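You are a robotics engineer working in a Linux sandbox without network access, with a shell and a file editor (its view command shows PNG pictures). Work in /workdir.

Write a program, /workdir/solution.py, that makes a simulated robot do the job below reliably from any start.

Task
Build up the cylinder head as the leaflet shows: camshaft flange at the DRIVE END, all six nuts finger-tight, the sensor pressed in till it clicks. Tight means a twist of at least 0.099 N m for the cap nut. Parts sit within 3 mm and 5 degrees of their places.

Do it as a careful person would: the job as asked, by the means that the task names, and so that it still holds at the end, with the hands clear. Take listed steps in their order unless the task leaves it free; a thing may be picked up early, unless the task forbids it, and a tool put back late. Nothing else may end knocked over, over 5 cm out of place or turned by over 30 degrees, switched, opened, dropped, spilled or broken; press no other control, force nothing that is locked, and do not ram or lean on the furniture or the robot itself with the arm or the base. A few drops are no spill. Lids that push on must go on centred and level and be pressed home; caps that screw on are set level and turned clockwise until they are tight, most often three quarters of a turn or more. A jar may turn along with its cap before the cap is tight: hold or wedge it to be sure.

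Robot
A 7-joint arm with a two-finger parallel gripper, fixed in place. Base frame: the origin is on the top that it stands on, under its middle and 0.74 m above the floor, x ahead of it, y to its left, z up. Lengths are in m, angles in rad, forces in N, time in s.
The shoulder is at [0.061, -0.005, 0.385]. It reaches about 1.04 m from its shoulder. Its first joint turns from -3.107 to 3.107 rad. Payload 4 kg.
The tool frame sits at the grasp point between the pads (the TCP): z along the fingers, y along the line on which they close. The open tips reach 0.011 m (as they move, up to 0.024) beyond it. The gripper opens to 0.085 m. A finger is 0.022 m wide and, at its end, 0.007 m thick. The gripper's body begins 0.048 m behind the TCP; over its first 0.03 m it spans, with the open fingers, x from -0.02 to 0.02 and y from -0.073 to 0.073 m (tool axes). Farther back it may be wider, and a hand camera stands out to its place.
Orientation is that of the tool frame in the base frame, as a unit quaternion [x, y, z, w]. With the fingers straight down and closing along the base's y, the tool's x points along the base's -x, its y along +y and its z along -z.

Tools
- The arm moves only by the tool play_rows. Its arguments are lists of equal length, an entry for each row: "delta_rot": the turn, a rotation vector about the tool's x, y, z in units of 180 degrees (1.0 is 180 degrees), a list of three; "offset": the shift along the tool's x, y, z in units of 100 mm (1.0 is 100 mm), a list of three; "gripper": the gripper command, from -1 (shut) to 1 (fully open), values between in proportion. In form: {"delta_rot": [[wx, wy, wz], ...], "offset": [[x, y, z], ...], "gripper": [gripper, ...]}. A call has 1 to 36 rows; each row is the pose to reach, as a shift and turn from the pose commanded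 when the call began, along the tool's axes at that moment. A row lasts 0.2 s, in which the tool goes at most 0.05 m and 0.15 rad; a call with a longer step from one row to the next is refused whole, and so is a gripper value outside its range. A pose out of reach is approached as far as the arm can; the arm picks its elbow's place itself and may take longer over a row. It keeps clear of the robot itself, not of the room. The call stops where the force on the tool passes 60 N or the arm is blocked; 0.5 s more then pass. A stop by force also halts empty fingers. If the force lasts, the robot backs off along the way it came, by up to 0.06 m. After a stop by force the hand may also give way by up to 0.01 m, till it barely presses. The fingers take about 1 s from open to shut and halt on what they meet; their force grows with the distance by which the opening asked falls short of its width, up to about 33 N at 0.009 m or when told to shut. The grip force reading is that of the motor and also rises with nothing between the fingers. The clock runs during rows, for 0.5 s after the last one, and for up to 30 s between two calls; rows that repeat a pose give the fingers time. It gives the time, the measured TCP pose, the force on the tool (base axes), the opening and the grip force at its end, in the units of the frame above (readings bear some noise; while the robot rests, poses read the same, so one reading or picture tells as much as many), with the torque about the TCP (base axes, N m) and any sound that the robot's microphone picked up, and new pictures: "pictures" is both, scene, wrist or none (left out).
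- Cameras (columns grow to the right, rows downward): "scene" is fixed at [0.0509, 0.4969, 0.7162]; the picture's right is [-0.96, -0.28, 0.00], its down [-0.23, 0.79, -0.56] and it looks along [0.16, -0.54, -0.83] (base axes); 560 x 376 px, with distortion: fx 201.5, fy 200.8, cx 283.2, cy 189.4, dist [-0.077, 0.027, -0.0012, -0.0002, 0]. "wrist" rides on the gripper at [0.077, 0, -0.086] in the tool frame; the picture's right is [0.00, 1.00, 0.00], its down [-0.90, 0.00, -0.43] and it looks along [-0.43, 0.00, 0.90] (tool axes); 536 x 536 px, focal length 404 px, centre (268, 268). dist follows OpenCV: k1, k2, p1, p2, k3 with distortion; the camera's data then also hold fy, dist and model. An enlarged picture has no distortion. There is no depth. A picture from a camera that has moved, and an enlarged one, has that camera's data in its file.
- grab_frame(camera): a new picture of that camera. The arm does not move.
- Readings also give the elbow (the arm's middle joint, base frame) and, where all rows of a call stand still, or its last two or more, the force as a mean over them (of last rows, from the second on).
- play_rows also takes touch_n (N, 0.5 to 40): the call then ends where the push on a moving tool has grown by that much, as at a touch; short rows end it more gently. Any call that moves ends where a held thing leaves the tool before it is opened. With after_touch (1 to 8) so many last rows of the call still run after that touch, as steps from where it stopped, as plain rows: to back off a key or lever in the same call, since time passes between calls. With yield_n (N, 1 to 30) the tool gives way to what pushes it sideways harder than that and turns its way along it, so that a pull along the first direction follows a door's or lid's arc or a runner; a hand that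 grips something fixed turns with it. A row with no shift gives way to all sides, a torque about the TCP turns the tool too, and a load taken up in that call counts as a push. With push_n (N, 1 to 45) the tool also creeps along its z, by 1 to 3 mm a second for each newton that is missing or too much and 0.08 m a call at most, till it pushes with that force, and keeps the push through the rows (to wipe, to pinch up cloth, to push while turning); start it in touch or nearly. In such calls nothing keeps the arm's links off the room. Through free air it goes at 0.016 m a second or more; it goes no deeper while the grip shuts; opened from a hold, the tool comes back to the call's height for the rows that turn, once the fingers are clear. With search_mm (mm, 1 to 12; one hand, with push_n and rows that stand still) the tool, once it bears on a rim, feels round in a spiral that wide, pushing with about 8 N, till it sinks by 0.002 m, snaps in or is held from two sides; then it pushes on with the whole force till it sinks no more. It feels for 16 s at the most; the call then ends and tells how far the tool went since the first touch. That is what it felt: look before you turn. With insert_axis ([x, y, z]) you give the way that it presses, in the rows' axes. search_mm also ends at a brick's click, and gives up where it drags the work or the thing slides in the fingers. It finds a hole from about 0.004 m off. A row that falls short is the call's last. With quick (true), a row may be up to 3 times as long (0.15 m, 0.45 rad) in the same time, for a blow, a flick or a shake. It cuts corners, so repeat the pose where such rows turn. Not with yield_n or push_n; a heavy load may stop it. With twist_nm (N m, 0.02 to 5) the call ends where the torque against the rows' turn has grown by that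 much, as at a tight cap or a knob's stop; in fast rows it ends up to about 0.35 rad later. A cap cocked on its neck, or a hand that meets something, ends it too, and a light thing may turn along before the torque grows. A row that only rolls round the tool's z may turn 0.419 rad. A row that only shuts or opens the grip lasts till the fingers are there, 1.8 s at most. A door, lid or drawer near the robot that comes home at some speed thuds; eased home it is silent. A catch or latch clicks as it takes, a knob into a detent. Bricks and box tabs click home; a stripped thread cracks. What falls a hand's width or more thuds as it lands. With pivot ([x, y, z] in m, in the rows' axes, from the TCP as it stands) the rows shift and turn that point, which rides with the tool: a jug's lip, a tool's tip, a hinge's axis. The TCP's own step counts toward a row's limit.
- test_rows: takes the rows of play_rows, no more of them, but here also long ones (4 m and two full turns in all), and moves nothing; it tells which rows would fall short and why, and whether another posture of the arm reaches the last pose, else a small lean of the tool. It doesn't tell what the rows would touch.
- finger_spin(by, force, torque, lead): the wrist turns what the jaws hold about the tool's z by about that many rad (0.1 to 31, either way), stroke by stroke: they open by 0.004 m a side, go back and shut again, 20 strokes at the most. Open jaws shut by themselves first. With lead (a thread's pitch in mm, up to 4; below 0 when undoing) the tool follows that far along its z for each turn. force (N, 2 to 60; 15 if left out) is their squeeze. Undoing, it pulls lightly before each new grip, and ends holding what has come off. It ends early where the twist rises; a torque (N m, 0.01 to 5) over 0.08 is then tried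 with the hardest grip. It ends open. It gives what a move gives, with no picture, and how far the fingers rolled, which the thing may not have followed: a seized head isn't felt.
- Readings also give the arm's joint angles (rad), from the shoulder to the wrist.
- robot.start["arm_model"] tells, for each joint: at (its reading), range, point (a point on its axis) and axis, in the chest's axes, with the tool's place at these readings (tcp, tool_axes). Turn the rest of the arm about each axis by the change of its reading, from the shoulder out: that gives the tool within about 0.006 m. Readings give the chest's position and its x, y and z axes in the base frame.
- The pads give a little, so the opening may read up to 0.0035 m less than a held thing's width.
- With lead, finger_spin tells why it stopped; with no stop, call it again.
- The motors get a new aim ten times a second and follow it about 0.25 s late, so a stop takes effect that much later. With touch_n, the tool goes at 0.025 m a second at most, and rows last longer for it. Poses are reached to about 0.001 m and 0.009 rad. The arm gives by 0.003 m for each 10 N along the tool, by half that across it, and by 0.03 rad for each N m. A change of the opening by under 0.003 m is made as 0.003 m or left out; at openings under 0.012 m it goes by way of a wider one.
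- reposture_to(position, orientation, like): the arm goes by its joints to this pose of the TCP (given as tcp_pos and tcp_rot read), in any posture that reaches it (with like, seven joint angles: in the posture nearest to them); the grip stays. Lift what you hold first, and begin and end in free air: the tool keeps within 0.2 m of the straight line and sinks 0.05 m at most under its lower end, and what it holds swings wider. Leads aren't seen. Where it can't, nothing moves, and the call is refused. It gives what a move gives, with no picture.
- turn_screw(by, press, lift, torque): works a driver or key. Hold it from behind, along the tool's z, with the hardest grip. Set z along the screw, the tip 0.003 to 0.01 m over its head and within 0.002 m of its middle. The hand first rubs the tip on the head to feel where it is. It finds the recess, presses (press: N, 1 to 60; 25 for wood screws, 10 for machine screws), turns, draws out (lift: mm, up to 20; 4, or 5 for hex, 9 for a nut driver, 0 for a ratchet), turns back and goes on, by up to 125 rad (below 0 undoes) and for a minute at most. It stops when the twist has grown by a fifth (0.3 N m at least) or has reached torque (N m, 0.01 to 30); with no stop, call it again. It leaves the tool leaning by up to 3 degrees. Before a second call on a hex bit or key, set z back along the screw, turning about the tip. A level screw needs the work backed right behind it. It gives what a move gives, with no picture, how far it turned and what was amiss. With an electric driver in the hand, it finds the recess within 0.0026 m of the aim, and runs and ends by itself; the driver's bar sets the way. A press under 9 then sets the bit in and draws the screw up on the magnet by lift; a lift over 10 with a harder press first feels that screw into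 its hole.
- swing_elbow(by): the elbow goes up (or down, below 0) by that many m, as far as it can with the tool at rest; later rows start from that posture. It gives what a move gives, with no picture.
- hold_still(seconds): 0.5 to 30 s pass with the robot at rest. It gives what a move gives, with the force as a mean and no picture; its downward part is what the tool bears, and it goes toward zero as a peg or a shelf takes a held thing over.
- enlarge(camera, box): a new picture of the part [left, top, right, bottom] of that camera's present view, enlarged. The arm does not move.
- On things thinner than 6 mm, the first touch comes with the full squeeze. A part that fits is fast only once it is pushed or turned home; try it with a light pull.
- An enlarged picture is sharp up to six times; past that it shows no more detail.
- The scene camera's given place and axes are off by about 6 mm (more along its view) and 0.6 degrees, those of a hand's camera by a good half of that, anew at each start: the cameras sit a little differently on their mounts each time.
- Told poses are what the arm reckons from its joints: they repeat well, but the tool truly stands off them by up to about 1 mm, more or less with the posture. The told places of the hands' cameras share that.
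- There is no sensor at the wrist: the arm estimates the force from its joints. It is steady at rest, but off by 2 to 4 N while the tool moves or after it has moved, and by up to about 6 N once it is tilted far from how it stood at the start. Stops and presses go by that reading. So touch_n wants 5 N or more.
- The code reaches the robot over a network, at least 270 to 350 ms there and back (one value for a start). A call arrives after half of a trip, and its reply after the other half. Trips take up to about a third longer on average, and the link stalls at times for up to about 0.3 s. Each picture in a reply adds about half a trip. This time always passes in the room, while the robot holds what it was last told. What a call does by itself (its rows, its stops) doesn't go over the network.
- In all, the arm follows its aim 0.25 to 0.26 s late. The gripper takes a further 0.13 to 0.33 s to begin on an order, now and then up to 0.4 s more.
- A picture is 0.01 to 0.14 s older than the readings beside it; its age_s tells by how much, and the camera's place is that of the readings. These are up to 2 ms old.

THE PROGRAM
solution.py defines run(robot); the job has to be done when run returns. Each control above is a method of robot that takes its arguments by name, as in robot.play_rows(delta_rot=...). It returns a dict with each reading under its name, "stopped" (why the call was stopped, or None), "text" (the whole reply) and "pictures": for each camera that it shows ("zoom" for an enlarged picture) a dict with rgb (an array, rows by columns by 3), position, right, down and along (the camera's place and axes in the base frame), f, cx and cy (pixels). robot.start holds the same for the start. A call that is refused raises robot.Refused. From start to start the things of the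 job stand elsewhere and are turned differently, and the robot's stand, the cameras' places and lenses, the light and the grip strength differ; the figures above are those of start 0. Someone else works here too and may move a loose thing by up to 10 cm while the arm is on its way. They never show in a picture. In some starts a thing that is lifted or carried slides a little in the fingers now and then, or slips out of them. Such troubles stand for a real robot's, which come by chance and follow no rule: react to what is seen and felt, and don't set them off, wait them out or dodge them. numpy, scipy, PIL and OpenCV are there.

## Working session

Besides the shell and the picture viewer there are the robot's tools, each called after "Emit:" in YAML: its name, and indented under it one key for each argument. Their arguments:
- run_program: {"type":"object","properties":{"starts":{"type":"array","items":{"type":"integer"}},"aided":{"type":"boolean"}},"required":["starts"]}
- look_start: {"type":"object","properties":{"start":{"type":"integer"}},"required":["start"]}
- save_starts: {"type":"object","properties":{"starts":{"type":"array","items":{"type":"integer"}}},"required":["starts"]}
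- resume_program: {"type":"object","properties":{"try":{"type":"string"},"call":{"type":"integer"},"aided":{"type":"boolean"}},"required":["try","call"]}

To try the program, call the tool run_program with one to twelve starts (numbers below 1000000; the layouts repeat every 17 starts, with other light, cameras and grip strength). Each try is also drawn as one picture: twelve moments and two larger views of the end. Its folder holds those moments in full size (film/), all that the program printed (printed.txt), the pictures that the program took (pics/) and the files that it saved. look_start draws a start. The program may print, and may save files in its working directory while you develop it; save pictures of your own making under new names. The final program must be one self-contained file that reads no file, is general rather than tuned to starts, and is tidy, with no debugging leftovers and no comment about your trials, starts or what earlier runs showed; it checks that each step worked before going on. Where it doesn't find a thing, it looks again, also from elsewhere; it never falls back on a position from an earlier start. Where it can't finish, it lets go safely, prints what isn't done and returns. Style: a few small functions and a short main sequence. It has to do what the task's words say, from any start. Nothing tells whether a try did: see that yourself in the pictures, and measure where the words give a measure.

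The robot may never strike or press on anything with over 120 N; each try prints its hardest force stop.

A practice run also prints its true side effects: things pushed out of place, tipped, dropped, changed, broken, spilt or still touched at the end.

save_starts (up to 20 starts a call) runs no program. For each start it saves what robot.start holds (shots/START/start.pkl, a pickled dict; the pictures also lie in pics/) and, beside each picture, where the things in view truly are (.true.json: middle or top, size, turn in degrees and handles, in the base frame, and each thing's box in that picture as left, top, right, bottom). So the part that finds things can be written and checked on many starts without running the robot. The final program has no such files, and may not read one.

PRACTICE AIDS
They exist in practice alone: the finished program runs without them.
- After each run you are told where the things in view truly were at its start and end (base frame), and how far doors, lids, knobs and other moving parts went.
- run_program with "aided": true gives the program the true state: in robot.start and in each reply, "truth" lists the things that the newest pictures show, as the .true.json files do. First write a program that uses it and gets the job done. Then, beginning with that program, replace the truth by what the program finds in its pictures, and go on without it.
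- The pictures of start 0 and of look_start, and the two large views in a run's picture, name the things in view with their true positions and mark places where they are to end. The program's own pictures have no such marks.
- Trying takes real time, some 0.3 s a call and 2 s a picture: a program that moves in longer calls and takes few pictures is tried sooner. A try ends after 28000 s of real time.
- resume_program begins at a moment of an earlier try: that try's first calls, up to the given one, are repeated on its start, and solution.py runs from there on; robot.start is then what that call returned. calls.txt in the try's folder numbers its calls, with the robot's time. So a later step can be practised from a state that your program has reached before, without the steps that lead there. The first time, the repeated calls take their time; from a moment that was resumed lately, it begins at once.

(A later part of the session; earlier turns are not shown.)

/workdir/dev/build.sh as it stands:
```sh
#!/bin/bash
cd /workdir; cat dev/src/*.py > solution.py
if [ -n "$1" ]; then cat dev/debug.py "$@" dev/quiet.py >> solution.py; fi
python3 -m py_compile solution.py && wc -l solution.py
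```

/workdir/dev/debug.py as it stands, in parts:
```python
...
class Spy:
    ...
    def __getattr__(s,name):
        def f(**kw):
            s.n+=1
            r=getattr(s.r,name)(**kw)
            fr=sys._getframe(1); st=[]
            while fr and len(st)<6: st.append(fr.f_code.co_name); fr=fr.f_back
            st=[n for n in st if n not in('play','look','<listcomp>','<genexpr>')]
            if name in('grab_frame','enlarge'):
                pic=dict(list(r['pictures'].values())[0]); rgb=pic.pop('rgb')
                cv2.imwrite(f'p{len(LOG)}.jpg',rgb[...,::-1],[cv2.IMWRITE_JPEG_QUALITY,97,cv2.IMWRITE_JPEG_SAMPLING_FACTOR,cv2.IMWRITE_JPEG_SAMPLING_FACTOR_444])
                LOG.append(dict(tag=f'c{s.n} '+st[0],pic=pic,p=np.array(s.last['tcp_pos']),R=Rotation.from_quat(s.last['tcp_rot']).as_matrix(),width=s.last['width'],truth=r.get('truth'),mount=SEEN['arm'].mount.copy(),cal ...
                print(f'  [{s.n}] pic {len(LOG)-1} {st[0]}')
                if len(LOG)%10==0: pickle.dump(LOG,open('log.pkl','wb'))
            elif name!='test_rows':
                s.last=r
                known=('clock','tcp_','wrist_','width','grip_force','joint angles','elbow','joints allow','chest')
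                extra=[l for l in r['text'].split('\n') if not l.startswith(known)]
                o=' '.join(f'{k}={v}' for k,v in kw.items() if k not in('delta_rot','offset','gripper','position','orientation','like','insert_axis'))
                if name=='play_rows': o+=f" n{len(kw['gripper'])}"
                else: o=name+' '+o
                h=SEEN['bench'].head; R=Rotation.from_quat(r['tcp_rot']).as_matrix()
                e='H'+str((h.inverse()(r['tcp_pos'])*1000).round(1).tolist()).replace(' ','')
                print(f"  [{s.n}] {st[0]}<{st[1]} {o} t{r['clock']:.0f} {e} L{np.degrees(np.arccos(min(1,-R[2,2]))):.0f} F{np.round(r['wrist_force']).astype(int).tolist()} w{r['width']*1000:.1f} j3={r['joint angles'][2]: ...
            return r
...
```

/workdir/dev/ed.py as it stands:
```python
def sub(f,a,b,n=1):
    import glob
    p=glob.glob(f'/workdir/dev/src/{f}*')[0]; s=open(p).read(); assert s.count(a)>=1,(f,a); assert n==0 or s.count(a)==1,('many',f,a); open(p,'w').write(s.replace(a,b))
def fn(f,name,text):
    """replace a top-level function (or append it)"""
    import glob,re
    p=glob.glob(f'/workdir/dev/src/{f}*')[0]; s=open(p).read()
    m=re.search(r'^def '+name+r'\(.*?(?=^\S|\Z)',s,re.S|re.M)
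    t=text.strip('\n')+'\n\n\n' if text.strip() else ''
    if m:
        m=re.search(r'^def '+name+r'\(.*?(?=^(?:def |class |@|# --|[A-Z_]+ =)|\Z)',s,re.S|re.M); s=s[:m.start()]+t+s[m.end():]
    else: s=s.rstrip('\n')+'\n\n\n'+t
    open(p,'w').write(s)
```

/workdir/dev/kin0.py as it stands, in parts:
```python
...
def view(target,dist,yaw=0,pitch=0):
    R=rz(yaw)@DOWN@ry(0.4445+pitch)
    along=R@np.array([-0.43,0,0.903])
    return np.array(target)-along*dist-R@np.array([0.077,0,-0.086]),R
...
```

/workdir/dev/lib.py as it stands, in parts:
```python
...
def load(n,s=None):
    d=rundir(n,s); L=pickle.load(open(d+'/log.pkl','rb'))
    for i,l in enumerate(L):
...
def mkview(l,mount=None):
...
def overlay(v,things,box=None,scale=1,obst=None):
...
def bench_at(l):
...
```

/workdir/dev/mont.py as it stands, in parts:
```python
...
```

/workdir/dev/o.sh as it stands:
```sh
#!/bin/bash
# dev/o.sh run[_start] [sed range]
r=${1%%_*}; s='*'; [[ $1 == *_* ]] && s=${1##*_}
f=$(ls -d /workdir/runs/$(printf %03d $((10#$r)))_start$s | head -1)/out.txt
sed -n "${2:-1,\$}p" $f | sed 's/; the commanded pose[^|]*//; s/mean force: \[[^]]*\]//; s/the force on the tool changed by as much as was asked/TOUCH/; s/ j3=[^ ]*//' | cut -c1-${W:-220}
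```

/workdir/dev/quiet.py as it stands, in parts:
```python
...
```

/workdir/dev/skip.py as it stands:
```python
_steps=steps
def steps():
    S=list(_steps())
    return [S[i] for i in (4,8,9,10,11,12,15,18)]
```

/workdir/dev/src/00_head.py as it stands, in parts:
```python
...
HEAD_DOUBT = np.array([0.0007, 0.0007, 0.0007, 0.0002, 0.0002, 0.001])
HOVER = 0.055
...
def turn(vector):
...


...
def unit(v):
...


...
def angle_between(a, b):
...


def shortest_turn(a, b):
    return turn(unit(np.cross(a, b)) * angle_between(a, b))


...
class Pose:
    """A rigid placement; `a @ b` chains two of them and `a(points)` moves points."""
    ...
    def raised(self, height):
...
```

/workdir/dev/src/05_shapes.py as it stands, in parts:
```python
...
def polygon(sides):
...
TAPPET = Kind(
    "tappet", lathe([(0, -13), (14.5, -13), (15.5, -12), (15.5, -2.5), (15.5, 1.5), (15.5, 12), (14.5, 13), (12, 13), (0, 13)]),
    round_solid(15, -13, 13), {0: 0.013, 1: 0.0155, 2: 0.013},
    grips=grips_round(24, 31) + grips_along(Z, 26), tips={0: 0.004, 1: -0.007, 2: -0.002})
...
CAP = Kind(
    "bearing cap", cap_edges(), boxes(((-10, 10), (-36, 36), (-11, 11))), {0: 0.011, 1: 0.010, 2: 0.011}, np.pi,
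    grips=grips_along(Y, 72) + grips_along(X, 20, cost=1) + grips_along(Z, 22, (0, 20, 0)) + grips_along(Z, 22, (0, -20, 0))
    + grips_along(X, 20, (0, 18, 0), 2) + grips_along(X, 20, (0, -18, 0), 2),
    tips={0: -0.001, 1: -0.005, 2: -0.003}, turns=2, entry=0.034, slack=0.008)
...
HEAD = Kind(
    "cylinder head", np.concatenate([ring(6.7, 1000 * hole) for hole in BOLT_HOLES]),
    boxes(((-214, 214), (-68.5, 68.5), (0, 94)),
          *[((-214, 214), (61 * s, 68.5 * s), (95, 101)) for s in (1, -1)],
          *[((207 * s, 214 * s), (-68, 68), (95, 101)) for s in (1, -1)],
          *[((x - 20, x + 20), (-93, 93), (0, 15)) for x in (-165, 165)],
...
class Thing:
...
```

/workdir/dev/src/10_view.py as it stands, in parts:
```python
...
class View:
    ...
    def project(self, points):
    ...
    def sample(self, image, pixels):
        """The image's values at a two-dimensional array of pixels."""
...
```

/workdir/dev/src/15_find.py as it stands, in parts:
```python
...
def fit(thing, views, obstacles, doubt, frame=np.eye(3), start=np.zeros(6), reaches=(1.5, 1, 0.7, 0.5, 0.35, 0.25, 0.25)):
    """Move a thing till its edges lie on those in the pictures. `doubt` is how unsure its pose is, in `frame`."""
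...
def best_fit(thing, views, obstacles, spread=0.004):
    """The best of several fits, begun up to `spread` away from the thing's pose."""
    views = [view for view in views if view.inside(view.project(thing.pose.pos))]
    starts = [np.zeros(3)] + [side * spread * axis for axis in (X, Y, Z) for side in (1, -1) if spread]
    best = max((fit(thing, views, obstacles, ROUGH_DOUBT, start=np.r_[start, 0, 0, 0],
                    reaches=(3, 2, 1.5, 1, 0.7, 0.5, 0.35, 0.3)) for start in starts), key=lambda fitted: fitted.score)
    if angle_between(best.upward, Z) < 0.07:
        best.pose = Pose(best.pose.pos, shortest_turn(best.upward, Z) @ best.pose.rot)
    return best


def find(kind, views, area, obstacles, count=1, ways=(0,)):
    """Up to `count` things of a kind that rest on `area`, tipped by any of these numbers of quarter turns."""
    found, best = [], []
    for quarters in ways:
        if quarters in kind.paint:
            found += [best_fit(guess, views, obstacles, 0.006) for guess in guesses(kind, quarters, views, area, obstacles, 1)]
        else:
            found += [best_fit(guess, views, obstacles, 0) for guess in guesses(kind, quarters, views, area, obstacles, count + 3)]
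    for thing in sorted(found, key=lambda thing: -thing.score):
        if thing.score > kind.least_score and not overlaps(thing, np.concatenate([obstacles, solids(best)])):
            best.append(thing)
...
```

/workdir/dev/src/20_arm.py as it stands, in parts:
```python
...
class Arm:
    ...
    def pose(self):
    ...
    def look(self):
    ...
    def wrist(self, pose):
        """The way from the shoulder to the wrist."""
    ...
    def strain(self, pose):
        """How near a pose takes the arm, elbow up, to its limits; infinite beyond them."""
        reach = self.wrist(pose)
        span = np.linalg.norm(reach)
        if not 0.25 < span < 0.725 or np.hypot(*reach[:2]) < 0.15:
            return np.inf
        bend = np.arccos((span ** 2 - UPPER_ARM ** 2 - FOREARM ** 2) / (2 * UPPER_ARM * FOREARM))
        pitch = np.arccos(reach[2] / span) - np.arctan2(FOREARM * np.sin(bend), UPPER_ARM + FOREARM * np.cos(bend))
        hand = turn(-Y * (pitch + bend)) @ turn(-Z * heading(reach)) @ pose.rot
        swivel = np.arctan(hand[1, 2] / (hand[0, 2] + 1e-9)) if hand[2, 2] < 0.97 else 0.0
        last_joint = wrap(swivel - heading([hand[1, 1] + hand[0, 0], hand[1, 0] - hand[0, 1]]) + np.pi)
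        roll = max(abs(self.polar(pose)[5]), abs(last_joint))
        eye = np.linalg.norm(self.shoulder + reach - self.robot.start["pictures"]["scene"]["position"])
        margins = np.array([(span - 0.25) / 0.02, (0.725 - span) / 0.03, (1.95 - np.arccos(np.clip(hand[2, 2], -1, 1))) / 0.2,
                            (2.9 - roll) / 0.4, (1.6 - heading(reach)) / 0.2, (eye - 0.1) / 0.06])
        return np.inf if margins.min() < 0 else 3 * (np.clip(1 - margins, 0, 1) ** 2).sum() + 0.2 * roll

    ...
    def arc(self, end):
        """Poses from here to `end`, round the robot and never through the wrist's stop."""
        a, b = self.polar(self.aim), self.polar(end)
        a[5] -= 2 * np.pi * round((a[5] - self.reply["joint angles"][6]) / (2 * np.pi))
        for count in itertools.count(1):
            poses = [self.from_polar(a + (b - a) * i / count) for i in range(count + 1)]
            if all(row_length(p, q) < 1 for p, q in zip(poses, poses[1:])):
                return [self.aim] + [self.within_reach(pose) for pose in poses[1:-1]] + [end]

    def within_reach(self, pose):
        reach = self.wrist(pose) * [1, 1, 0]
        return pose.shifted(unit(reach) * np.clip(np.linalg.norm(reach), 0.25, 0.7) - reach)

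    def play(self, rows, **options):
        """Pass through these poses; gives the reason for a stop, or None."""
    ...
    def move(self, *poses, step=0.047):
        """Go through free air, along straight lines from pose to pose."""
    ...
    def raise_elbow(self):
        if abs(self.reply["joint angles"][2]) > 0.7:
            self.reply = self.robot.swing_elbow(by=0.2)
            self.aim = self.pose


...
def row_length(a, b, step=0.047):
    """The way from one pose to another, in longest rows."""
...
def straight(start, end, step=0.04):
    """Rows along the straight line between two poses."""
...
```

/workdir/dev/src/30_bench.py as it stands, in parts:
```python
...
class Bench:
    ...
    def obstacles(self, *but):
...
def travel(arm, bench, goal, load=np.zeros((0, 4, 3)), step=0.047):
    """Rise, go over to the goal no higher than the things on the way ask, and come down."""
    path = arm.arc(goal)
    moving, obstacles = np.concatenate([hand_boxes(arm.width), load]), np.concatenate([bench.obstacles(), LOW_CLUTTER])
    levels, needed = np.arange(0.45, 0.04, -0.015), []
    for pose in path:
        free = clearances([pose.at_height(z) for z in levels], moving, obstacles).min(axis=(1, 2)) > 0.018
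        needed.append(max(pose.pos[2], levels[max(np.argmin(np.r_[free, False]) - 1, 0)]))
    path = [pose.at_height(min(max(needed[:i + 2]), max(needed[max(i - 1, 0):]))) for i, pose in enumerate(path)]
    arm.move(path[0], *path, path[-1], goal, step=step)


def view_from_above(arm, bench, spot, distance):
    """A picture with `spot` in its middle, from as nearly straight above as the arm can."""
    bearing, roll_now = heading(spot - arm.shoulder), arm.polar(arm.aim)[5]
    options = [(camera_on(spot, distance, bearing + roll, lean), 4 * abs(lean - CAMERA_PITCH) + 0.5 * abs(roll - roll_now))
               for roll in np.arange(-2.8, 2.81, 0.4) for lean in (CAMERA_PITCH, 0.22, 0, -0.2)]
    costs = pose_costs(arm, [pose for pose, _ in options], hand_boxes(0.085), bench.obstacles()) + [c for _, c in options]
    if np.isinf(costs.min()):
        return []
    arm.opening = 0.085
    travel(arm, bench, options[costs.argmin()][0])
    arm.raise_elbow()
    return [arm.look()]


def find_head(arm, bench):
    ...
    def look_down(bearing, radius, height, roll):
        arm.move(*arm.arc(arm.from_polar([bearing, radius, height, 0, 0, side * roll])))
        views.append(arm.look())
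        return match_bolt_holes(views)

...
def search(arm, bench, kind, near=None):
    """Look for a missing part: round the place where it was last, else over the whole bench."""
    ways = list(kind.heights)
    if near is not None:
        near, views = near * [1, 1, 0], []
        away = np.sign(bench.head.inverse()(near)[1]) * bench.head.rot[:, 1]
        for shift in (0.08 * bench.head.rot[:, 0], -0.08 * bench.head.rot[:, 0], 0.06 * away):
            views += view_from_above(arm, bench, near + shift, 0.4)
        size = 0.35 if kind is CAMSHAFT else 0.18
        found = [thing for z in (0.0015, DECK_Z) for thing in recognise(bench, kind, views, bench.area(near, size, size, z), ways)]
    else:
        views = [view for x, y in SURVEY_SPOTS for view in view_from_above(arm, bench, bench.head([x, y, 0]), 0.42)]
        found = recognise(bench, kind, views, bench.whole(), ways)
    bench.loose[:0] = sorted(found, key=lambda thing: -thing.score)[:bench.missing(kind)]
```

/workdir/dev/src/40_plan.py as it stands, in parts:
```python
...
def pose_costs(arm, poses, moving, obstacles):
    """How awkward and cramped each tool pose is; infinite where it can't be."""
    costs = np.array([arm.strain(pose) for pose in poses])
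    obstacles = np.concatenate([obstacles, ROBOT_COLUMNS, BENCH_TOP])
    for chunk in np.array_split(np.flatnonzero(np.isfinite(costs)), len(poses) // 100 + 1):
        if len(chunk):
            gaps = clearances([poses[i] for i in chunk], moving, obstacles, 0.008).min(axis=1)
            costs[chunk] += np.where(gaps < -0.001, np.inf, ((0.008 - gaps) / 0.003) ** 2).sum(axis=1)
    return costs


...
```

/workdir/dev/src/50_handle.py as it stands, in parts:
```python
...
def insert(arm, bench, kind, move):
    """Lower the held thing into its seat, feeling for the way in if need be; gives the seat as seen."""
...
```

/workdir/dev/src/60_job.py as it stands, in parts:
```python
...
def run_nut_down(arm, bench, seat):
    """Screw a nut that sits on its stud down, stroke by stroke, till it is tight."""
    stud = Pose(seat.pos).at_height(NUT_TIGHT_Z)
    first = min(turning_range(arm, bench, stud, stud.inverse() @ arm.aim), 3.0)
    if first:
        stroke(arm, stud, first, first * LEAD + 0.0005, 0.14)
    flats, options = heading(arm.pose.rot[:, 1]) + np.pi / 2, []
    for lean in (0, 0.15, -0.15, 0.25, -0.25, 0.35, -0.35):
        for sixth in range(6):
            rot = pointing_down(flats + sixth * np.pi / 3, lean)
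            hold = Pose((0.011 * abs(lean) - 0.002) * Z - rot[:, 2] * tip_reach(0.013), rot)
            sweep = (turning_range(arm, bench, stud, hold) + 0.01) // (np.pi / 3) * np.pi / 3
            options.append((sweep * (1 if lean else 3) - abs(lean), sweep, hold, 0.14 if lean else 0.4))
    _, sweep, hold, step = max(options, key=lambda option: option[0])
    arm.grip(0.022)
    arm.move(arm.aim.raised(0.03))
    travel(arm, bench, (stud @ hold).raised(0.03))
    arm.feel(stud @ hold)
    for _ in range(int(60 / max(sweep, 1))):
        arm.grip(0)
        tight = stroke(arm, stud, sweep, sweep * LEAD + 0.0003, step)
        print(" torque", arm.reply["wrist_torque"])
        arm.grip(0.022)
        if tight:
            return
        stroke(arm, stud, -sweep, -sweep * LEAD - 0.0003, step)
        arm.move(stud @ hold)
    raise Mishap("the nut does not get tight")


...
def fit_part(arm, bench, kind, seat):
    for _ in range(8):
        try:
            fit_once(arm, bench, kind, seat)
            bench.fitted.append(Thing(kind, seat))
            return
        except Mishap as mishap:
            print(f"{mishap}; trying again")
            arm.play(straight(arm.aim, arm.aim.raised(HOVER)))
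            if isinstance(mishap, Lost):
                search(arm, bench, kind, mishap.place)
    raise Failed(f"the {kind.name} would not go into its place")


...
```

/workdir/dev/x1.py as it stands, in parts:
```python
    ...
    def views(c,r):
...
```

```bash
cd /workdir && python3 - <<'EOF'
import sys; sys.path.insert(0,'/workdir/dev')
from ed import *
sub('00','return turn(unit(np.cross(a, b)) * angle_between(a, b))','return turn(unit(np.cross(a, b + 1e-9)) * angle_between(a, b))')
sub('15','''        best.pose = Pose(best.pose.pos, shortest_turn(best.upward, Z) @ best.pose.rot)
    return best
''','''        best.pose = Pose(best.pose.pos, shortest_turn(best.upward, Z) @ best.pose.rot)
    if best.kind is TAPPET and best.quarters != 1 and disc_side(best, views) * best.pose.rot[2, 2] < 0:
        best.pose = best.pose @ Pose(rot=turn(Y * np.pi))
    return best


def disc_side(tappet, views):
    """1 if the darker disc shows on a standing tappet's top, -1 if it plainly doesn't, 0 if glare may hide it."""
    circles = tappet.pose(np.pad(polygon(24), ((0, 0), (0, 1))) * [[[0.0105]], [[0.0135]]]) + 0.013 * tappet.upward
    tops = [view.sample(view.grey, view.project(circles)) for view in views]
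    if any(np.median(rim - middle) > 18 for middle, rim in tops):
        return 1
    return -int(any(np.median(middle) < 195 and np.median(rim - middle) < 8 for middle, rim in tops))
''')
sub('30','ways = list(kind.heights)','ways = [0, 1] if kind is TAPPET else list(kind.heights)')
sub('20','''            if all(row_length(p, q) < 1 for p, q in zip(poses, poses[1:])):''','''            if abs(b[5] - a[5]) < 0.15 * count and all(row_length(p, q) < 1 for p, q in zip(poses, poses[1:])):''')
sub('20','''        if abs(self.reply["joint angles"][2]) > 0.7:
            self.reply = self.robot.swing_elbow(by=0.2)
            self.aim = self.pose''','''        """Bring the elbow back over the arm if it has drifted aside, towards the room's walls."""
        for _ in range(3):
            if abs(unit(np.cross(Z, self.wrist(self.pose))) @ (self.reply["elbow"] - self.shoulder)) > 0.09:
                self.reply = self.robot.swing_elbow(by=0.2)
                self.aim = self.pose''')
sub('20','(span - 0.25) / 0.02','(span - 0.25) / 0.06')
sub('20','np.clip(np.linalg.norm(reach), 0.25, 0.7)','np.clip(np.linalg.norm(reach), 0.28, 0.7)')
sub('30','''    arm.move(path[0], *path, path[-1], goal, step=step)
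''','''    arm.move(*path, goal, step=step)
    arm.raise_elbow()
''')
sub('30','''    arm.raise_elbow()
    return [arm.look()]''','''    return [arm.look()]''')
sub('30','''        views.append(arm.look())
        return match''','''        arm.raise_elbow()
        views.append(arm.look())
        return match''')
sub('40','''    costs = np.array([arm.strain(pose) for pose in poses])
''','''    costs = np.array([max(arm.strain(pose), arm.strain(pose.raised(HOVER))) for pose in poses])
''')
sub('60','''            arm.play(straight(arm.aim, arm.aim.raised(HOVER)))
''','''            arm.raise_elbow()
            arm.play(straight(arm.aim, arm.aim.raised(HOVER)))
''')
sub('60','0.14 if lean else 0.4))','0.14 if lean else 0.19))')
s=open('/workdir/dev/debug.py').read()
s=s.replace("j3={r['joint angles'][2]:.1f} j7","e{100*unit(np.cross(Z,SEEN['arm'].wrist(Pose(r['tcp_pos'],R))))@(r['elbow']-SEEN['arm'].shoulder):.0f} j7")
open('/workdir/dev/debug.py','w').write(s)
EOF
dev/build.sh dev/skip.py
```

```text
1342 solution.py
```

Emit:
run_program:
  starts: [3]

```text
start 3: the program ran to its end; ended at 686 s after 282 calls; force stops 0; side effects: cam rest on the floor; picture: runs/025_start3/film.png
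truly, at the start (base frame, m): bucket tappet middle [0.554, -0.235, 0.013], turned -45.0 degrees; bucket tappet middle [0.403, -0.119, 0.016], turned 8.0 degrees; bucket tappet middle [0.228, -0.09, 0.013], turned 43.0 degrees; bucket tappet middle [0.273, -0.354, 0.013], turned -27.0 degrees; bucket tappet middle [0.418, -0.191, 0.016], turned -12.0 degrees; bucket tappet middle [0.547, -0.119, 0.013], turned 39.0 degrees; bucket tappet middle [0.393, -0.247, 0.016], turned -26.0 degrees; bucket tappet middle [0.461, -0.346, 0.013], turned -126.0 degrees; camshaft middle [0.519, 0.188, 0.034], turned 91.0 degrees; bearing cap middle [0.16, 0.58, 0.011], turned -20.0 degrees; bearing cap middle [0.466, 0.487, 0.014], turned 33.0 degrees; bearing cap middle [0.398, 0.402, 0.013], turned -62.0 degrees; cap nut middle [0.355, 0.619, 0.006], turned -173.0 degrees; camshaft sensor middle [0.303, -0.207, 0.014], turned 115.0 degrees
truly, at the end (base frame, m): bucket tappet middle [0.554, -0.235, 0.013], turned -45.0 degrees; bucket tappet middle [0.228, -0.09, 0.013], turned 43.0 degrees; bucket tappet middle [0.325, 0.2, 0.092], turned 139.0 degrees; bucket tappet middle [0.418, -0.191, 0.016], turned -12.0 degrees; bucket tappet middle [0.547, -0.119, 0.013], turned 39.0 degrees; bucket tappet middle [0.393, -0.247, 0.016], turned -26.0 degrees; bucket tappet middle [0.461, -0.346, 0.013], turned -126.0 degrees; camshaft middle [0.325, 0.147, 0.131], turned 90.0 degrees; bearing cap middle [0.325, 0.161, 0.142], turned -90.0 degrees; bearing cap middle [0.325, -0.028, 0.142], turned 90.0 degrees; bearing cap middle [0.326, 0.348, 0.142], turned -90.0 degrees; cap nut middle [0.128, 0.381, 0.006], turned -72.0 degrees; cap nut middle [0.351, 0.16, 0.159], turned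 57.0 degrees; cap nut middle [0.355, 0.619, 0.006], turned -173.0 degrees; camshaft sensor middle [0.279, 0.29, 0.102], turned -45.0 degrees; cylinder head leaflet middle [-0.033, 0.484, 0.133], turned 90.0 degrees
the camshaft slipped out of the fingers; trying again
the camshaft is not where it was; trying again
the sensor slipped out of the fingers; trying again
 real 636 calls 282
```

```bash
cd /workdir && W=170 dev/o.sh 25 | grep -v 'raise_elbow\| pic ' | sed -n '30,100p'
```

```text
  [46] grip<grasp  n1 t108 H[22.8,-194.4,47.1] L0 F[2,0,0] w25.5 e-7 j7=0.8 
  [47] grip<grasp  n1 t110 H[23.8,-193.7,47.0] L0 F[0,0,-1] w29.1 e-7 j7=0.8 
  [48] feel<grasp touch_n=5 n1 t111 H[18.3,-194.1,47.3] L0 F[-1,1,0] w29.1 e-7 j7=0.8 stopped in row 1: TOUCH
  [49] grip<grasp  n1 t113 H[18.3,-194.6,47.6] L0 F[0,1,1] w21.3 e-7 j7=0.8 
  [50] move<travel  n19 t116 H[3.8,-99.2,206.4] L0 F[0,-1,0] w0.0 e-7 j7=0.8 stopped in row 12: the held thing left the tool
the camshaft slipped out of the fingers; trying again
  [51] fit_part<run  n2 t118 H[4.0,-99.1,261.8] L0 F[1,-1,-1] w0.0 e-7 j7=0.9 heard: thud, thud, thud
  [52] move<travel  n6 t120 H[51.8,-106.7,289.4] L25 F[-1,-1,0] w85.3 e-12 j7=1.5 
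  [55] move<travel  n6 t124 H[-108.3,-94.5,288.2] L26 F[-1,0,1] w85.3 e-4 j7=1.9 
  [57] move<travel  n5 t127 H[-28.3,-158.8,288.7] L25 F[0,1,1] w85.3 e-5 j7=1.7 
  [59] move<travel  n7 t134 H[7.4,-186.6,89.5] L0 F[1,-1,-1] w36.9 e-2 j7=1.3 
the camshaft is not where it was; trying again
  [61] fit_part<run  n2 t136 H[6.3,-185.6,145.4] L0 F[1,-2,0] w36.9 e-2 j7=1.3 
  [62] move<travel  n6 t138 H[76.3,-188.5,289.2] L26 F[-1,0,-1] w84.8 e-6 j7=1.6 
  [64] move<travel  n6 t141 H[-84.7,-178.4,289.2] L26 F[-1,1,1] w84.8 e-5 j7=1.8 
  [66] move<travel  n5 t143 H[-3.5,-242.7,288.3] L25 F[1,-1,0] w84.8 e-5 j7=1.6 
  [68] move<travel  n7 t151 H[8.6,-196.8,89.2] L0 F[0,-1,-1] w36.4 e-2 j7=1.3 
  [70] move<grasp  n1 t153 H[12.5,-196.7,73.5] L0 F[1,0,0] w36.4 e-1 j7=1.3 
  [71] feel<grasp touch_n=8 n4 t156 H[12.2,-195.5,33.4] L0 F[1,-1,0] w36.4 e-1 j7=1.3 
  [72] grip<grasp  n1 t157 H[12.4,-196.3,34.2] L0 F[3,0,0] w25.5 e-1 j7=1.3 
  [73] grip<grasp  n1 t159 H[12.4,-196.2,34.1] L0 F[2,-1,0] w29.1 e-1 j7=1.3 
  [74] feel<grasp touch_n=5 n1 t160 H[5.3,-197.2,34.1] L0 F[0,2,0] w29.1 e-2 j7=1.3 
  [75] grip<grasp  n1 t162 H[4.1,-197.4,34.4] L0 F[1,2,0] w21.3 e-1 j7=1.3 
  [76] move<travel  n20 t166 H[-26.3,-0.2,209.9] L0 F[1,0,-11] w21.3 e-1 j7=1.1 
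 held camshaft 0.33 [-1.  -0.1  0.1  0.  -1.5 -0.6]
 head 0.71 [-0.3 -0.3  0.   0.  -0.   0. ]
  [78] move<insert  n1 t168 H[-25.6,0.4,195.0] L0 F[-1,-1,-12] w21.3 e-1 j7=1.1 
  [79] feel<insert touch_n=6 n6 t171 H[-25.9,-0.1,153.2] L1 F[0,0,-9] w21.3 e-0 j7=1.0 stopped in row 6: TOUCH
  [80] push<insert push_n=10 search_mm=4 n2 t177 H[-22.6,-0.1,146.7] L1 F[0,-2,-3] w21.3 e-1 j7=1.1  | the tool went since the first touch: [-0.0002, 0.0036, -0.0065] | s
 left 2.6
  [81] grip<release  n1 t178 H[-22.7,0.2,146.0] L1 F[-1,0,-4] w30.4 e-1 j7=1.1 
  [82] move<release  n2 t180 H[-22.8,0.3,202.0] L1 F[0,0,-1] w30.7 e-1 j7=1.1 
 seated camshaft 0.4 [-0.1 -0.   0.7  3.2 -0.6  0.8] 0.42 [-0.1 -0.7 -0.  -0.   0.   0.8]
  [84] move<travel  n18 t185 H[420.3,164.1,79.9] L0 F[0,0,1] w84.8 e-6 j7=1.2 
  [86] move<grasp  n1 t187 H[418.9,162.7,62.9] L0 F[0,0,-1] w84.8 e-6 j7=1.2 
  [87] feel<grasp touch_n=8 n4 t190 H[419.3,163.0,22.4] L0 F[1,0,1] w84.8 e-6 j7=1.2 
  [88] grip<grasp  n1 t192 H[419.3,163.0,23.1] L0 F[0,-1,1] w72.0 e-6 j7=1.2 
  [89] move<travel  n18 t196 H[-0.9,0.4,209.8] L0 F[1,1,-1] w72.0 e-1 j7=1.0 
 held bearing cap 0.65 [  0.2  -0.1  -0.6   1.1 -10.5   1.9]
 head 0.57 [-0.1 -0.4 -0.1  0.   0.  -0.1]
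  [91] move<insert  n1 t198 H[-0.9,0.8,193.9] L1 F[0,0,-1] w72.0 e-1 j7=1.0 
  [92] feel<insert touch_n=6 n5 t201 H[-1.4,-0.1,154.4] L1 F[0,-1,0] w72.0 e-1 j7=1.0 stopped in row 5: TOUCH
 left -1.3
  [93] grip<release  n1 t202 H[-1.4,-0.1,154.4] L1 F[0,-1,0] w81.9 e-1 j7=1.0 
  [94] move<release  n2 t203 H[-1.6,0.1,209.6] L1 F[1,-1,-2] w81.9 e-2 j7=1.0 
 seated bearing cap 0.64 [ 0.1 -0.1 -1.2  2.7  0.2  2.1] 0.65 [ 0.2 -0.4 -1.6 -0.  -0.  -3. ]
  [96] move<travel  n14 t208 H[327.3,-141.0,83.1] L0 F[1,0,1] w84.8 e3 j7=-0.2 
  [98] move<grasp  n1 t210 H[325.7,-140.4,67.8] L0 F[2,0,-1] w84.8 e3 j7=-0.2 
  [99] feel<grasp touch_n=8 n5 t213 H[326.2,-139.9,27.2] L0 F[0,-1,0] w84.8 e3 j7=-0.2 
  [100] grip<grasp  n1 t215 H[325.8,-140.1,27.2] L0 F[0,-2,0] w72.0 e3 j7=-0.2 
  [101] move<travel  n19 t220 H[-188.4,-0.3,209.5] L0 F[1,0,-3] w72.0 e-2 j7=1.6 
 held bearing cap 0.67 [ 0.5  0.   1.7 -2.1 -5.2  2.5]
 head 0.76 [-0.  -0.   0.3 -0.   0.   0.1]
  [103] move<insert  n1 t221 H[-188.8,-0.5,196.8] L1 F[0,-1,-2] w72.0 e-3 j7=1.6 
  [104] feel<insert touch_n=6 n5 t224 H[-189.5,-0.3,156.5] L0 F[0,-2,2] w72.0 e-2 j7=1.5 stopped in row 5: TOUCH
 left -1.9
  [105] grip<release  n1 t226 H[-188.6,0.1,156.4] L0 F[0,-1,0] w81.9 e-2 j7=1.5 
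  [106] move<release  n2 t227 H[-188.8,0.3,212.0] L0 F[0,-1,0] w81.9 e-3 j7=1.6 
 seated bearing cap 0.67 [ 0.2 -0.2 -1.6 10.   9.3 -5.4] 0.74 [ 0.4 -0.6 -2.3  0.   0.  -7.7]
  [108] move<travel  n17 t233 H[249.5,-91.0,92.3] L7 F[-1,-1,0] w35.9 e1 j7=-0.2 
  [110] move<grasp  n1 t235 H[250.0,-88.9,75.6] L8 F[1,0,1] w35.9 e2 j7=-0.2 
  [111] feel<grasp touch_n=8 n5 t238 H[250.3,-89.7,35.1] L8 F[0,-2,0] w35.9 e2 j7=-0.2 
  [112] grip<grasp  n1 t239 H[250.4,-89.5,35.5] L8 F[0,-2,0] w20.0 e2 j7=-0.2 
  [113] move<travel  n11 t242 H[187.5,-18.8,219.4] L8 F[1,-1,-1] w20.0 e3 j7=-0.6 
 held bearing cap 0.62 [-0.6 -0.4  0.2 -1.4 38.1  0.3]
 head 0.62 [-0.1  0.1  0.2  0.  -0.   0.1]
  [115] move<insert  n1 t244 H[187.9,-21.1,203.8] L10 F[0,-1,-1] w20.0 e3 j7=-0.6 
  [116] feel<insert touch_n=6 n5 t246 H[187.2,-20.7,163.9] L10 F[-1,-1,3] w20.0 e3 j7=-0.5 
 left -1.1
  [117] grip<release  n1 t248 H[187.5,-20.8,162.0] L10 F[-1,0,0] w30.4 e3 j7=-0.5 
  [118] move<release  n2 t249 H[187.1,-21.5,217.7] L10 F[1,0,-1] w30.4 e3 j7=-0.6 
```

```bash
cd /workdir && W=190 dev/o.sh 25 | grep -v 'raise_elbow\| pic ' | sed -n '101,135p'; echo ...; W=190 dev/o.sh 25 | grep -v 'raise_elbow\| pic ' | grep -n 'seated\|twist\|torque' | cut -c1-200 | sed -n '6,60p' | awk '!/torque \[/ || NR%1==0' | cut -c1-150 | tr -s ' ' | sed 's/stroke<run_nut_down twist_nm=0.25//' | tail -22
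```

```text
 seated bearing cap 0.62 [ 0.  -0.1 -1.1  6.   7.1  8.5] 0.64 [-0.1 -0.2 -1.3 -0.   0.   9. ]
  [120] move<travel  n11 t253 H[407.5,-56.0,87.2] L0 F[0,-1,1] w30.4 e-1 j7=0.2 
  [122] move<grasp  n1 t255 H[407.9,-55.6,73.1] L0 F[0,-1,0] w30.4 e-0 j7=0.1 
  [123] feel<grasp touch_n=8 n5 t257 H[407.5,-55.4,32.7] L0 F[0,-1,0] w30.4 e-0 j7=0.1 
  [124] grip<grasp  n1 t259 H[407.3,-55.2,33.5] L0 F[1,-1,1] w12.7 e-0 j7=0.1 
  [125] move<travel  n16 t263 H[0.4,-25.3,215.0] L0 F[0,0,0] w12.7 e-3 j7=1.0 
 held nut 0.59 [-0.2  0.   0.9  1.1 -8.7 -0.1]
 head 0.78 [-0.1 -0.4  0.1  0.  -0.  -0.1]
  [127] move<insert  n1 t265 H[-0.7,-25.5,200.3] L0 F[0,-2,1] w12.7 e-3 j7=1.0 
  [128] feel<insert touch_n=6 n2 t266 H[0.0,-26.0,191.0] L0 F[0,-2,6] w12.7 e-3 j7=0.9 
 left 0.1
  [129] stroke<run_nut_down twist_nm=0.25 n22 t272 H[-0.3,-25.8,190.1] L0 F[-2,-2,8] w12.7 e10 j7=-1.3 
  [130] grip<run_nut_down  n1 t274 H[-0.3,-25.8,190.1] L0 F[-1,-1,0] w22.1 e10 j7=-1.3 
  [131] move<run_nut_down  n1 t275 H[-0.7,-26.1,217.9] L0 F[0,0,0] w22.1 e9 j7=-1.4 
  [132] move<travel  n32 t282 H[0.2,-25.7,210.2] L0 F[0,-1,1] w22.1 e-5 j7=2.0 
  [133] feel<run_nut_down touch_n=6 n3 t284 H[-0.3,-25.5,180.5] L0 F[-1,-1,0] w22.1 e-5 j7=2.0 
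  [134] grip<run_nut_down  n1 t286 H[-0.2,-25.9,181.0] L0 F[-1,-2,0] w12.7 e-5 j7=2.0 
  [135] stroke<run_nut_down twist_nm=0.25 n23 t291 H[-0.7,-26.3,180.2] L0 F[2,-1,0] w12.7 e13 j7=-1.2 
 torque [0.13, 0.2, -0.06]
  [136] grip<run_nut_down  n1 t293 H[-0.7,-26.3,180.2] L0 F[0,0,0] w22.1 e13 j7=-1.2 
  [137] stroke<run_nut_down  n23 t298 H[-0.2,-25.5,181.2] L0 F[1,-2,1] w22.1 e-5 j7=2.0 
  [138] move<run_nut_down  n1 t299 H[-0.4,-25.4,181.5] L0 F[1,-2,1] w22.1 e-5 j7=2.0 
  [139] grip<run_nut_down  n1 t301 H[-0.2,-25.5,181.5] L0 F[1,0,1] w12.7 e-5 j7=2.0 
  [140] stroke<run_nut_down twist_nm=0.25 n23 t308 H[-0.8,-26.2,180.8] L0 F[1,-2,1] w12.7 e13 j7=-1.2 
 torque [0.08, 0.09, -0.1]
  [141] grip<run_nut_down  n1 t310 H[-0.8,-26.1,180.7] L0 F[0,-1,1] w22.1 e13 j7=-1.2 
  [142] stroke<run_nut_down  n23 t315 H[-0.5,-24.7,181.0] L0 F[0,-1,-1] w22.1 e-5 j7=2.0 
  [143] move<run_nut_down  n1 t316 H[-0.6,-26.1,182.6] L0 F[1,-2,1] w22.1 e-5 j7=2.0 
  [144] grip<run_nut_down  n1 t318 H[-0.5,-26.2,182.3] L0 F[1,1,0] w12.7 e-5 j7=2.0 
  [145] stroke<run_nut_down twist_nm=0.25 n23 t328 H[-0.2,-26.0,181.3] L0 F[-1,-1,0] w12.7 e13 j7=-1.2 
 torque [0.25, -0.19, -0.06]
  [146] grip<run_nut_down  n1 t329 H[-0.2,-26.0,181.3] L0 F[-1,-2,0] w22.1 e13 j7=-1.2 
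  [147] stroke<run_nut_down  n23 t335 H[-0.2,-25.7,182.2] L0 F[-1,-1,1] w22.1 e-5 j7=2.0 
  [148] move<run_nut_down  n1 t336 H[-0.4,-25.7,182.2] L0 F[-1,0,1] w22.1 e-5 j7=2.0 
  [149] grip<run_nut_down  n1 t337 H[-0.1,-25.6,181.0] L0 F[0,2,2] w12.7 e-5 j7=2.0 
...
160: [170]  n23 t403 H[-0.4,-26.3,180.9] L0 F[0,1,3] w12.7 e13 j7=-1.2 
161: torque [-0.08, -0.23, -0.19]
166: [175]  n23 t415 H[-0.5,-26.0,181.7] L0 F[0,0,1] w13.3 e0 j7=1.1 stopped in row 9: the torque grew by the amount
167: torque [0.14, -0.06, -0.11]
171: seated nut 0.67 [-0. -0. -0.1 0.6 -3.5 17.7] 0.67 [-0. -0.2 -0.5 -0. -0. 25.6]
182: [189]  n21 t443 H[-187.6,25.6,189.8] L0 F[0,-5,4] w12.7 e17 j7=-1.7 
189: [196]  n28 t467 H[-188.3,26.8,180.5] L0 F[-2,-4,0] w12.7 e21 j7=-1.5 
190: torque [0.11, 0.1, 0.03]
195: [201]  n28 t484 H[-188.2,26.1,180.9] L0 F[1,0,1] w12.7 e21 j7=-1.5 
196: torque [0.04, 0.08, -0.11]
201: [206]  n28 t503 H[-188.1,26.4,180.6] L0 F[-5,-6,0] w12.7 e22 j7=-1.5 
202: torque [0.32, -0.22, -0.12]
207: [211]  n28 t522 H[-188.1,26.5,180.6] L0 F[0,-2,1] w12.7 e22 j7=-1.5 
208: torque [0.08, -0.01, -0.1]
213: [216]  n28 t539 H[-188.2,26.5,180.7] L0 F[2,-3,0] w12.7 e22 j7=-1.5 
214: torque [0.14, 0.12, -0.02]
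219: [221]  n28 t557 H[-188.3,26.6,180.8] L0 F[0,-2,1] w12.7 e22 j7=-1.5 
220: torque [0.03, -0.06, -0.21]
225: [226]  n28 t573 H[-188.0,26.1,181.2] L0 F[1,1,1] w13.3 e11 j7=-0.1 stopped in row 20: the torque grew by the am
226: torque [0.05, 0.07, -0.41]
230: seated nut 0.68 [ 0. 0. -0.3 0.3 -0.9 -26.2] 0.68 [ -0.1 0.1 -0.6 0. 0. -34.1]
271: seated sensor 0.51 [-0.1 -0. 0.2 2.3 -5.8 -1.3] 0.53 [-0.3 -0.5 -1. -0. 0. -0.7]
```

```bash
cd /workdir && W=250 dev/o.sh 25 | grep -v 'raise_elbow' | tail -52
```

```text
  [231] move<travel  n9 t581 H[-363.8,35.8,90.0] L0 F[1,-1,0] w35.1 e7 j7=1.1 
  [232] pic 42 look_at
  [233] move<travel  n11 t586 H[-367.0,21.7,85.7] L0 F[0,-1,0] w61.9 e2 j7=1.7 
  [234] pic 43 look_at
  [235] move<grasp  n1 t588 H[-366.6,22.5,69.2] L0 F[1,-1,0] w61.9 e2 j7=1.7 
  [236] feel<grasp touch_n=8 n5 t591 H[-367.2,22.2,29.0] L0 F[1,0,0] w61.9 e-1 j7=1.7 
  [237] grip<grasp  n1 t593 H[-367.4,22.2,29.5] L0 F[1,0,1] w46.8 e-1 j7=1.7 
  [238] move<travel  n17 t597 H[-530.8,112.7,58.9] L0 F[0,0,0] w26.8 e15 j7=0.6 stopped in row 17: the held thing left the tool
the sensor slipped out of the fingers; trying again
  [240] fit_part<run  n2 t601 H[-530.6,112.3,114.3] L0 F[0,-1,0] w0.0 e5 j7=0.0 
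  [241] move<travel  n7 t604 H[-420.7,102.2,289.1] L26 F[0,-1,0] w85.3 e7 j7=-1.5 
  [242] pic 44 view_from_above
  [243] move<travel  n6 t606 H[-581.9,98.4,288.5] L25 F[1,-1,-1] w85.3 e11 j7=-1.0 
  [245] pic 45 view_from_above
  [246] move<travel  n5 t611 H[-502.5,154.8,289.2] L25 F[2,-1,0] w85.3 e4 j7=-1.5 
  [247] pic 46 view_from_above
  [248] move<travel  n12 t620 H[-512.0,69.6,85.9] L30 F[1,0,1] w34.8 e-11 j7=-0.7 
  [250] pic 47 look_at
  [251] move<grasp  n1 t624 H[-512.5,69.7,68.0] L34 F[0,0,0] w34.8 e-6 j7=-0.3 
  [252] feel<grasp touch_n=8 n4 t627 H[-512.4,69.8,27.9] L34 F[2,1,2] w34.8 e-8 j7=-0.1 
  [253] grip<grasp  n1 t629 H[-512.0,69.7,28.7] L34 F[1,2,5] w18.7 e-8 j7=-0.1 
  [254] move<travel  n19 t634 H[-531.9,-4.7,69.5] L60 F[2,1,0] w18.7 e30 j7=0.9 
  [258] pic 48 carry
 held sensor 0.24 [-0.2 -0.  -2.2 -1.4 -2.2 -2.2]
  [259] move<set_aside  n1 t640 H[-533.3,-4.2,57.9] L60 F[3,0,1] w18.7 e30 j7=1.1 
  [260] feel<set_aside touch_n=6 n3 t642 H[-533.1,-4.9,42.2] L60 F[3,0,1] w18.7 e30 j7=1.0 stopped in row 3: TOUCH
  [261] grip<release  n1 t643 H[-533.1,-4.7,42.2] L60 F[3,0,1] w29.6 e30 j7=1.0 
  [262] move<release  n2 t644 H[-532.9,-3.9,97.6] L60 F[3,-1,0] w29.6 e31 j7=0.9 
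  [263] move<travel  n16 t649 H[-549.6,-4.3,108.6] L0 F[1,0,0] w35.6 e24 j7=1.9 
  [265] pic 49 look_at
  [266] move<grasp  n1 t655 H[-551.9,-4.5,92.7] L0 F[1,1,0] w35.6 e2 j7=1.1 
  [267] feel<grasp touch_n=8 n4 t657 H[-551.8,-4.2,52.6] L0 F[0,0,0] w35.6 e2 j7=1.1 
  [268] grip<grasp  n1 t659 H[-551.5,-4.6,53.0] L0 F[0,0,0] w18.7 e2 j7=1.1 
  [269] move<travel  n26 t665 H[130.5,47.6,169.1] L0 F[0,0,0] w18.7 e3 j7=-0.4 
  [270] pic 50 carry
 held sensor 0.33 [ 0.6  0.1 -1.  -5.6  1.1  0.2]
 head 0.74 [-0.1  0.1  0.2 -0.  -0.  -0. ]
  [271] move<insert  n1 t667 H[129.2,47.0,153.4] L0 F[1,0,1] w18.7 e3 j7=-0.4 
  [272] feel<insert touch_n=6 n3 t669 H[129.7,46.6,133.2] L0 F[1,0,1] w18.7 e2 j7=-0.4 stopped in row 3: TOUCH
 left 1.5
  [273] grip<release  n1 t670 H[129.8,46.7,133.1] L0 F[0,0,0] w29.6 e2 j7=-0.4 
  [274] move<release  n2 t672 H[129.9,47.5,188.2] L0 F[1,0,0] w29.6 e3 j7=-0.5 
  [275] grip<press  n1 t673 H[129.8,47.6,187.8] L0 F[1,0,0] w0.0 e3 j7=-0.5 
  [276] move<travel  n8 t676 H[129.8,46.6,174.3] L0 F[0,0,0] w0.0 e-0 j7=0.1 
  [277] feel<press touch_n=6 n3 t678 H[130.3,45.8,150.2] L0 F[0,-2,1] w0.0 e-1 j7=0.1 stopped in row 3: TOUCH
  [278] push<press push_n=45 n6 t680 H[130.6,45.7,148.9] L0 F[-4,-8,44] w0.0 e-0 j7=0.1  | heard: snap
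 pressed  0.7399] | joints allow a turn about the tool's z of: [4.363, -4.014] | chest position: [-0.0001, -0.0001, 0.3847] | chest axes: [[1.0, 0.0, 0.0004], [0.0, 1.0, 0.0005], [-0.0004, -0.0005, 1.0]] | heard: snap
  [279] move<press  n2 t681 H[130.2,46.5,184.7] L0 F[0,1,-1] w0.0 e-1 j7=0.1 
  [280] grip<press  n1 t683 H[130.0,46.7,185.5] L0 F[1,0,0] w60.3 e-1 j7=0.1 
  [281] pic 51 check_seated
 seated sensor 0.51 [-0.1 -0.   0.2  2.3 -5.8 -1.3] 0.53 [-0.3 -0.5 -1.  -0.   0.  -0.7]
  [282] run<run  n3 t686 H[129.3,46.2,300.0] L0 F[0,1,-1] w60.3 e-1 j7=0.1 
```

```bash
cd /workdir && W=330 dev/o.sh 25 | grep '\[25[4-7]\]\|\[26[34]\]'; grep -n 'pic' runs/025*/out.txt | sed -n '14,36p' | awk '{printf "%s %s %s; ", $2,$4,$5}'; cat > dev/t3.py <<'EOF'
exec(open('/workdir/dev/lib.py').read())
L=load(25); ims=[]
for i,x in ((30,0),(33,-0.188)):
    v=mkview(L[i]); b=bench_at(L[i]);head=fit(Thing(HEAD,b.head),[v],b.obstacles(),HEAD_DOUBT).pose
    t=Thing(CAP,head@Pose([x,0,0.142])); im=overlay(v,[t],scale=4,obst=b.obstacles()); c=(v.project(t.pose.pos)*4).astype(int)
    ims.append(im[max(0,c[1]-220):c[1]+220,max(0,c[0]-560):c[0]+560]); print(L[i]['tag'])
cv2.imwrite('dev/a.png',np.vstack(ims))
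EOF
python3 dev/t3.py
```

```text
  [254] move<travel  n19 t634 H[-531.9,-4.7,69.5] L60 F[2,1,0] w18.7 e30 j7=0.9 
  [255] raise_elbow<travel swing_elbow by=0.2 t636 H[-531.6,-4.3,69.8] L60 F[1,1,0] w18.7 e29 j7=1.2 out of reach, approached as far as the arm can: row 1
  [256] raise_elbow<travel swing_elbow by=0.2 t637 H[-531.6,-4.4,69.9] L60 F[2,1,0] w18.7 e29 j7=1.2 out of reach, approached as far as the arm can: row 1
  [257] raise_elbow<travel swing_elbow by=0.2 t638 H[-531.6,-4.4,69.9] L60 F[2,1,0] w18.7 e29 j7=1.2 out of reach, approached as far as the arm can: row 1
  [263] move<travel  n16 t649 H[-549.6,-4.3,108.6] L0 F[1,0,0] w35.6 e24 j7=1.9 
  [264] raise_elbow<travel swing_elbow by=0.2 t653 H[-549.9,-4.6,108.3] L0 F[0,1,0] w35.6 e2 j7=1.1 out of reach, approached as far as the arm can: row 1
[31] 13 look_at; [36] 14 carry; [41] 15 check_seated; [43] 16 look_at; [54] 17 view_from_above; [56] 18 view_from_above; [58] 19 view_from_above; [60] 20 look_at; [63] 21 view_from_above; [65] 22 view_from_above; [67] 23 view_from_above; [69] 24 look_at; [77] 25 carry; [83] 26 check_seated; [85] 27 look_at; [90] 28 carry; [95] 29 check_seated; [97] 30 look_at; [102] 31 carry; [107] 32 check_seated; [109] 33 look_at; [114] 34 carry; [119] 35 check_seated; c97 look_at
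c109 look_atTraceback (most recent call last):
  File "/workdir/dev/t3.py", line 7, in <module>
    cv2.imwrite('dev/a.png',np.vstack(ims))
    ~~~~~~~~~~~^^^^^^^^^^^^^^^^^^^^^^^^^^^^
cv2.error: OpenCV(4.12.0) /io/opencv/modules/imgcodecs/src/loadsave.cpp:1146: error: (-215:Assertion failed) !_img.empty() in function 'imwrite'
```

```bash
cd /workdir && sed -i 's/((30,0),(33,-0.188))/((29,0),(35,0.188))/' dev/t3.py && python3 dev/t3.py
```

```text
c95 check_seated
c119 check_seated
```

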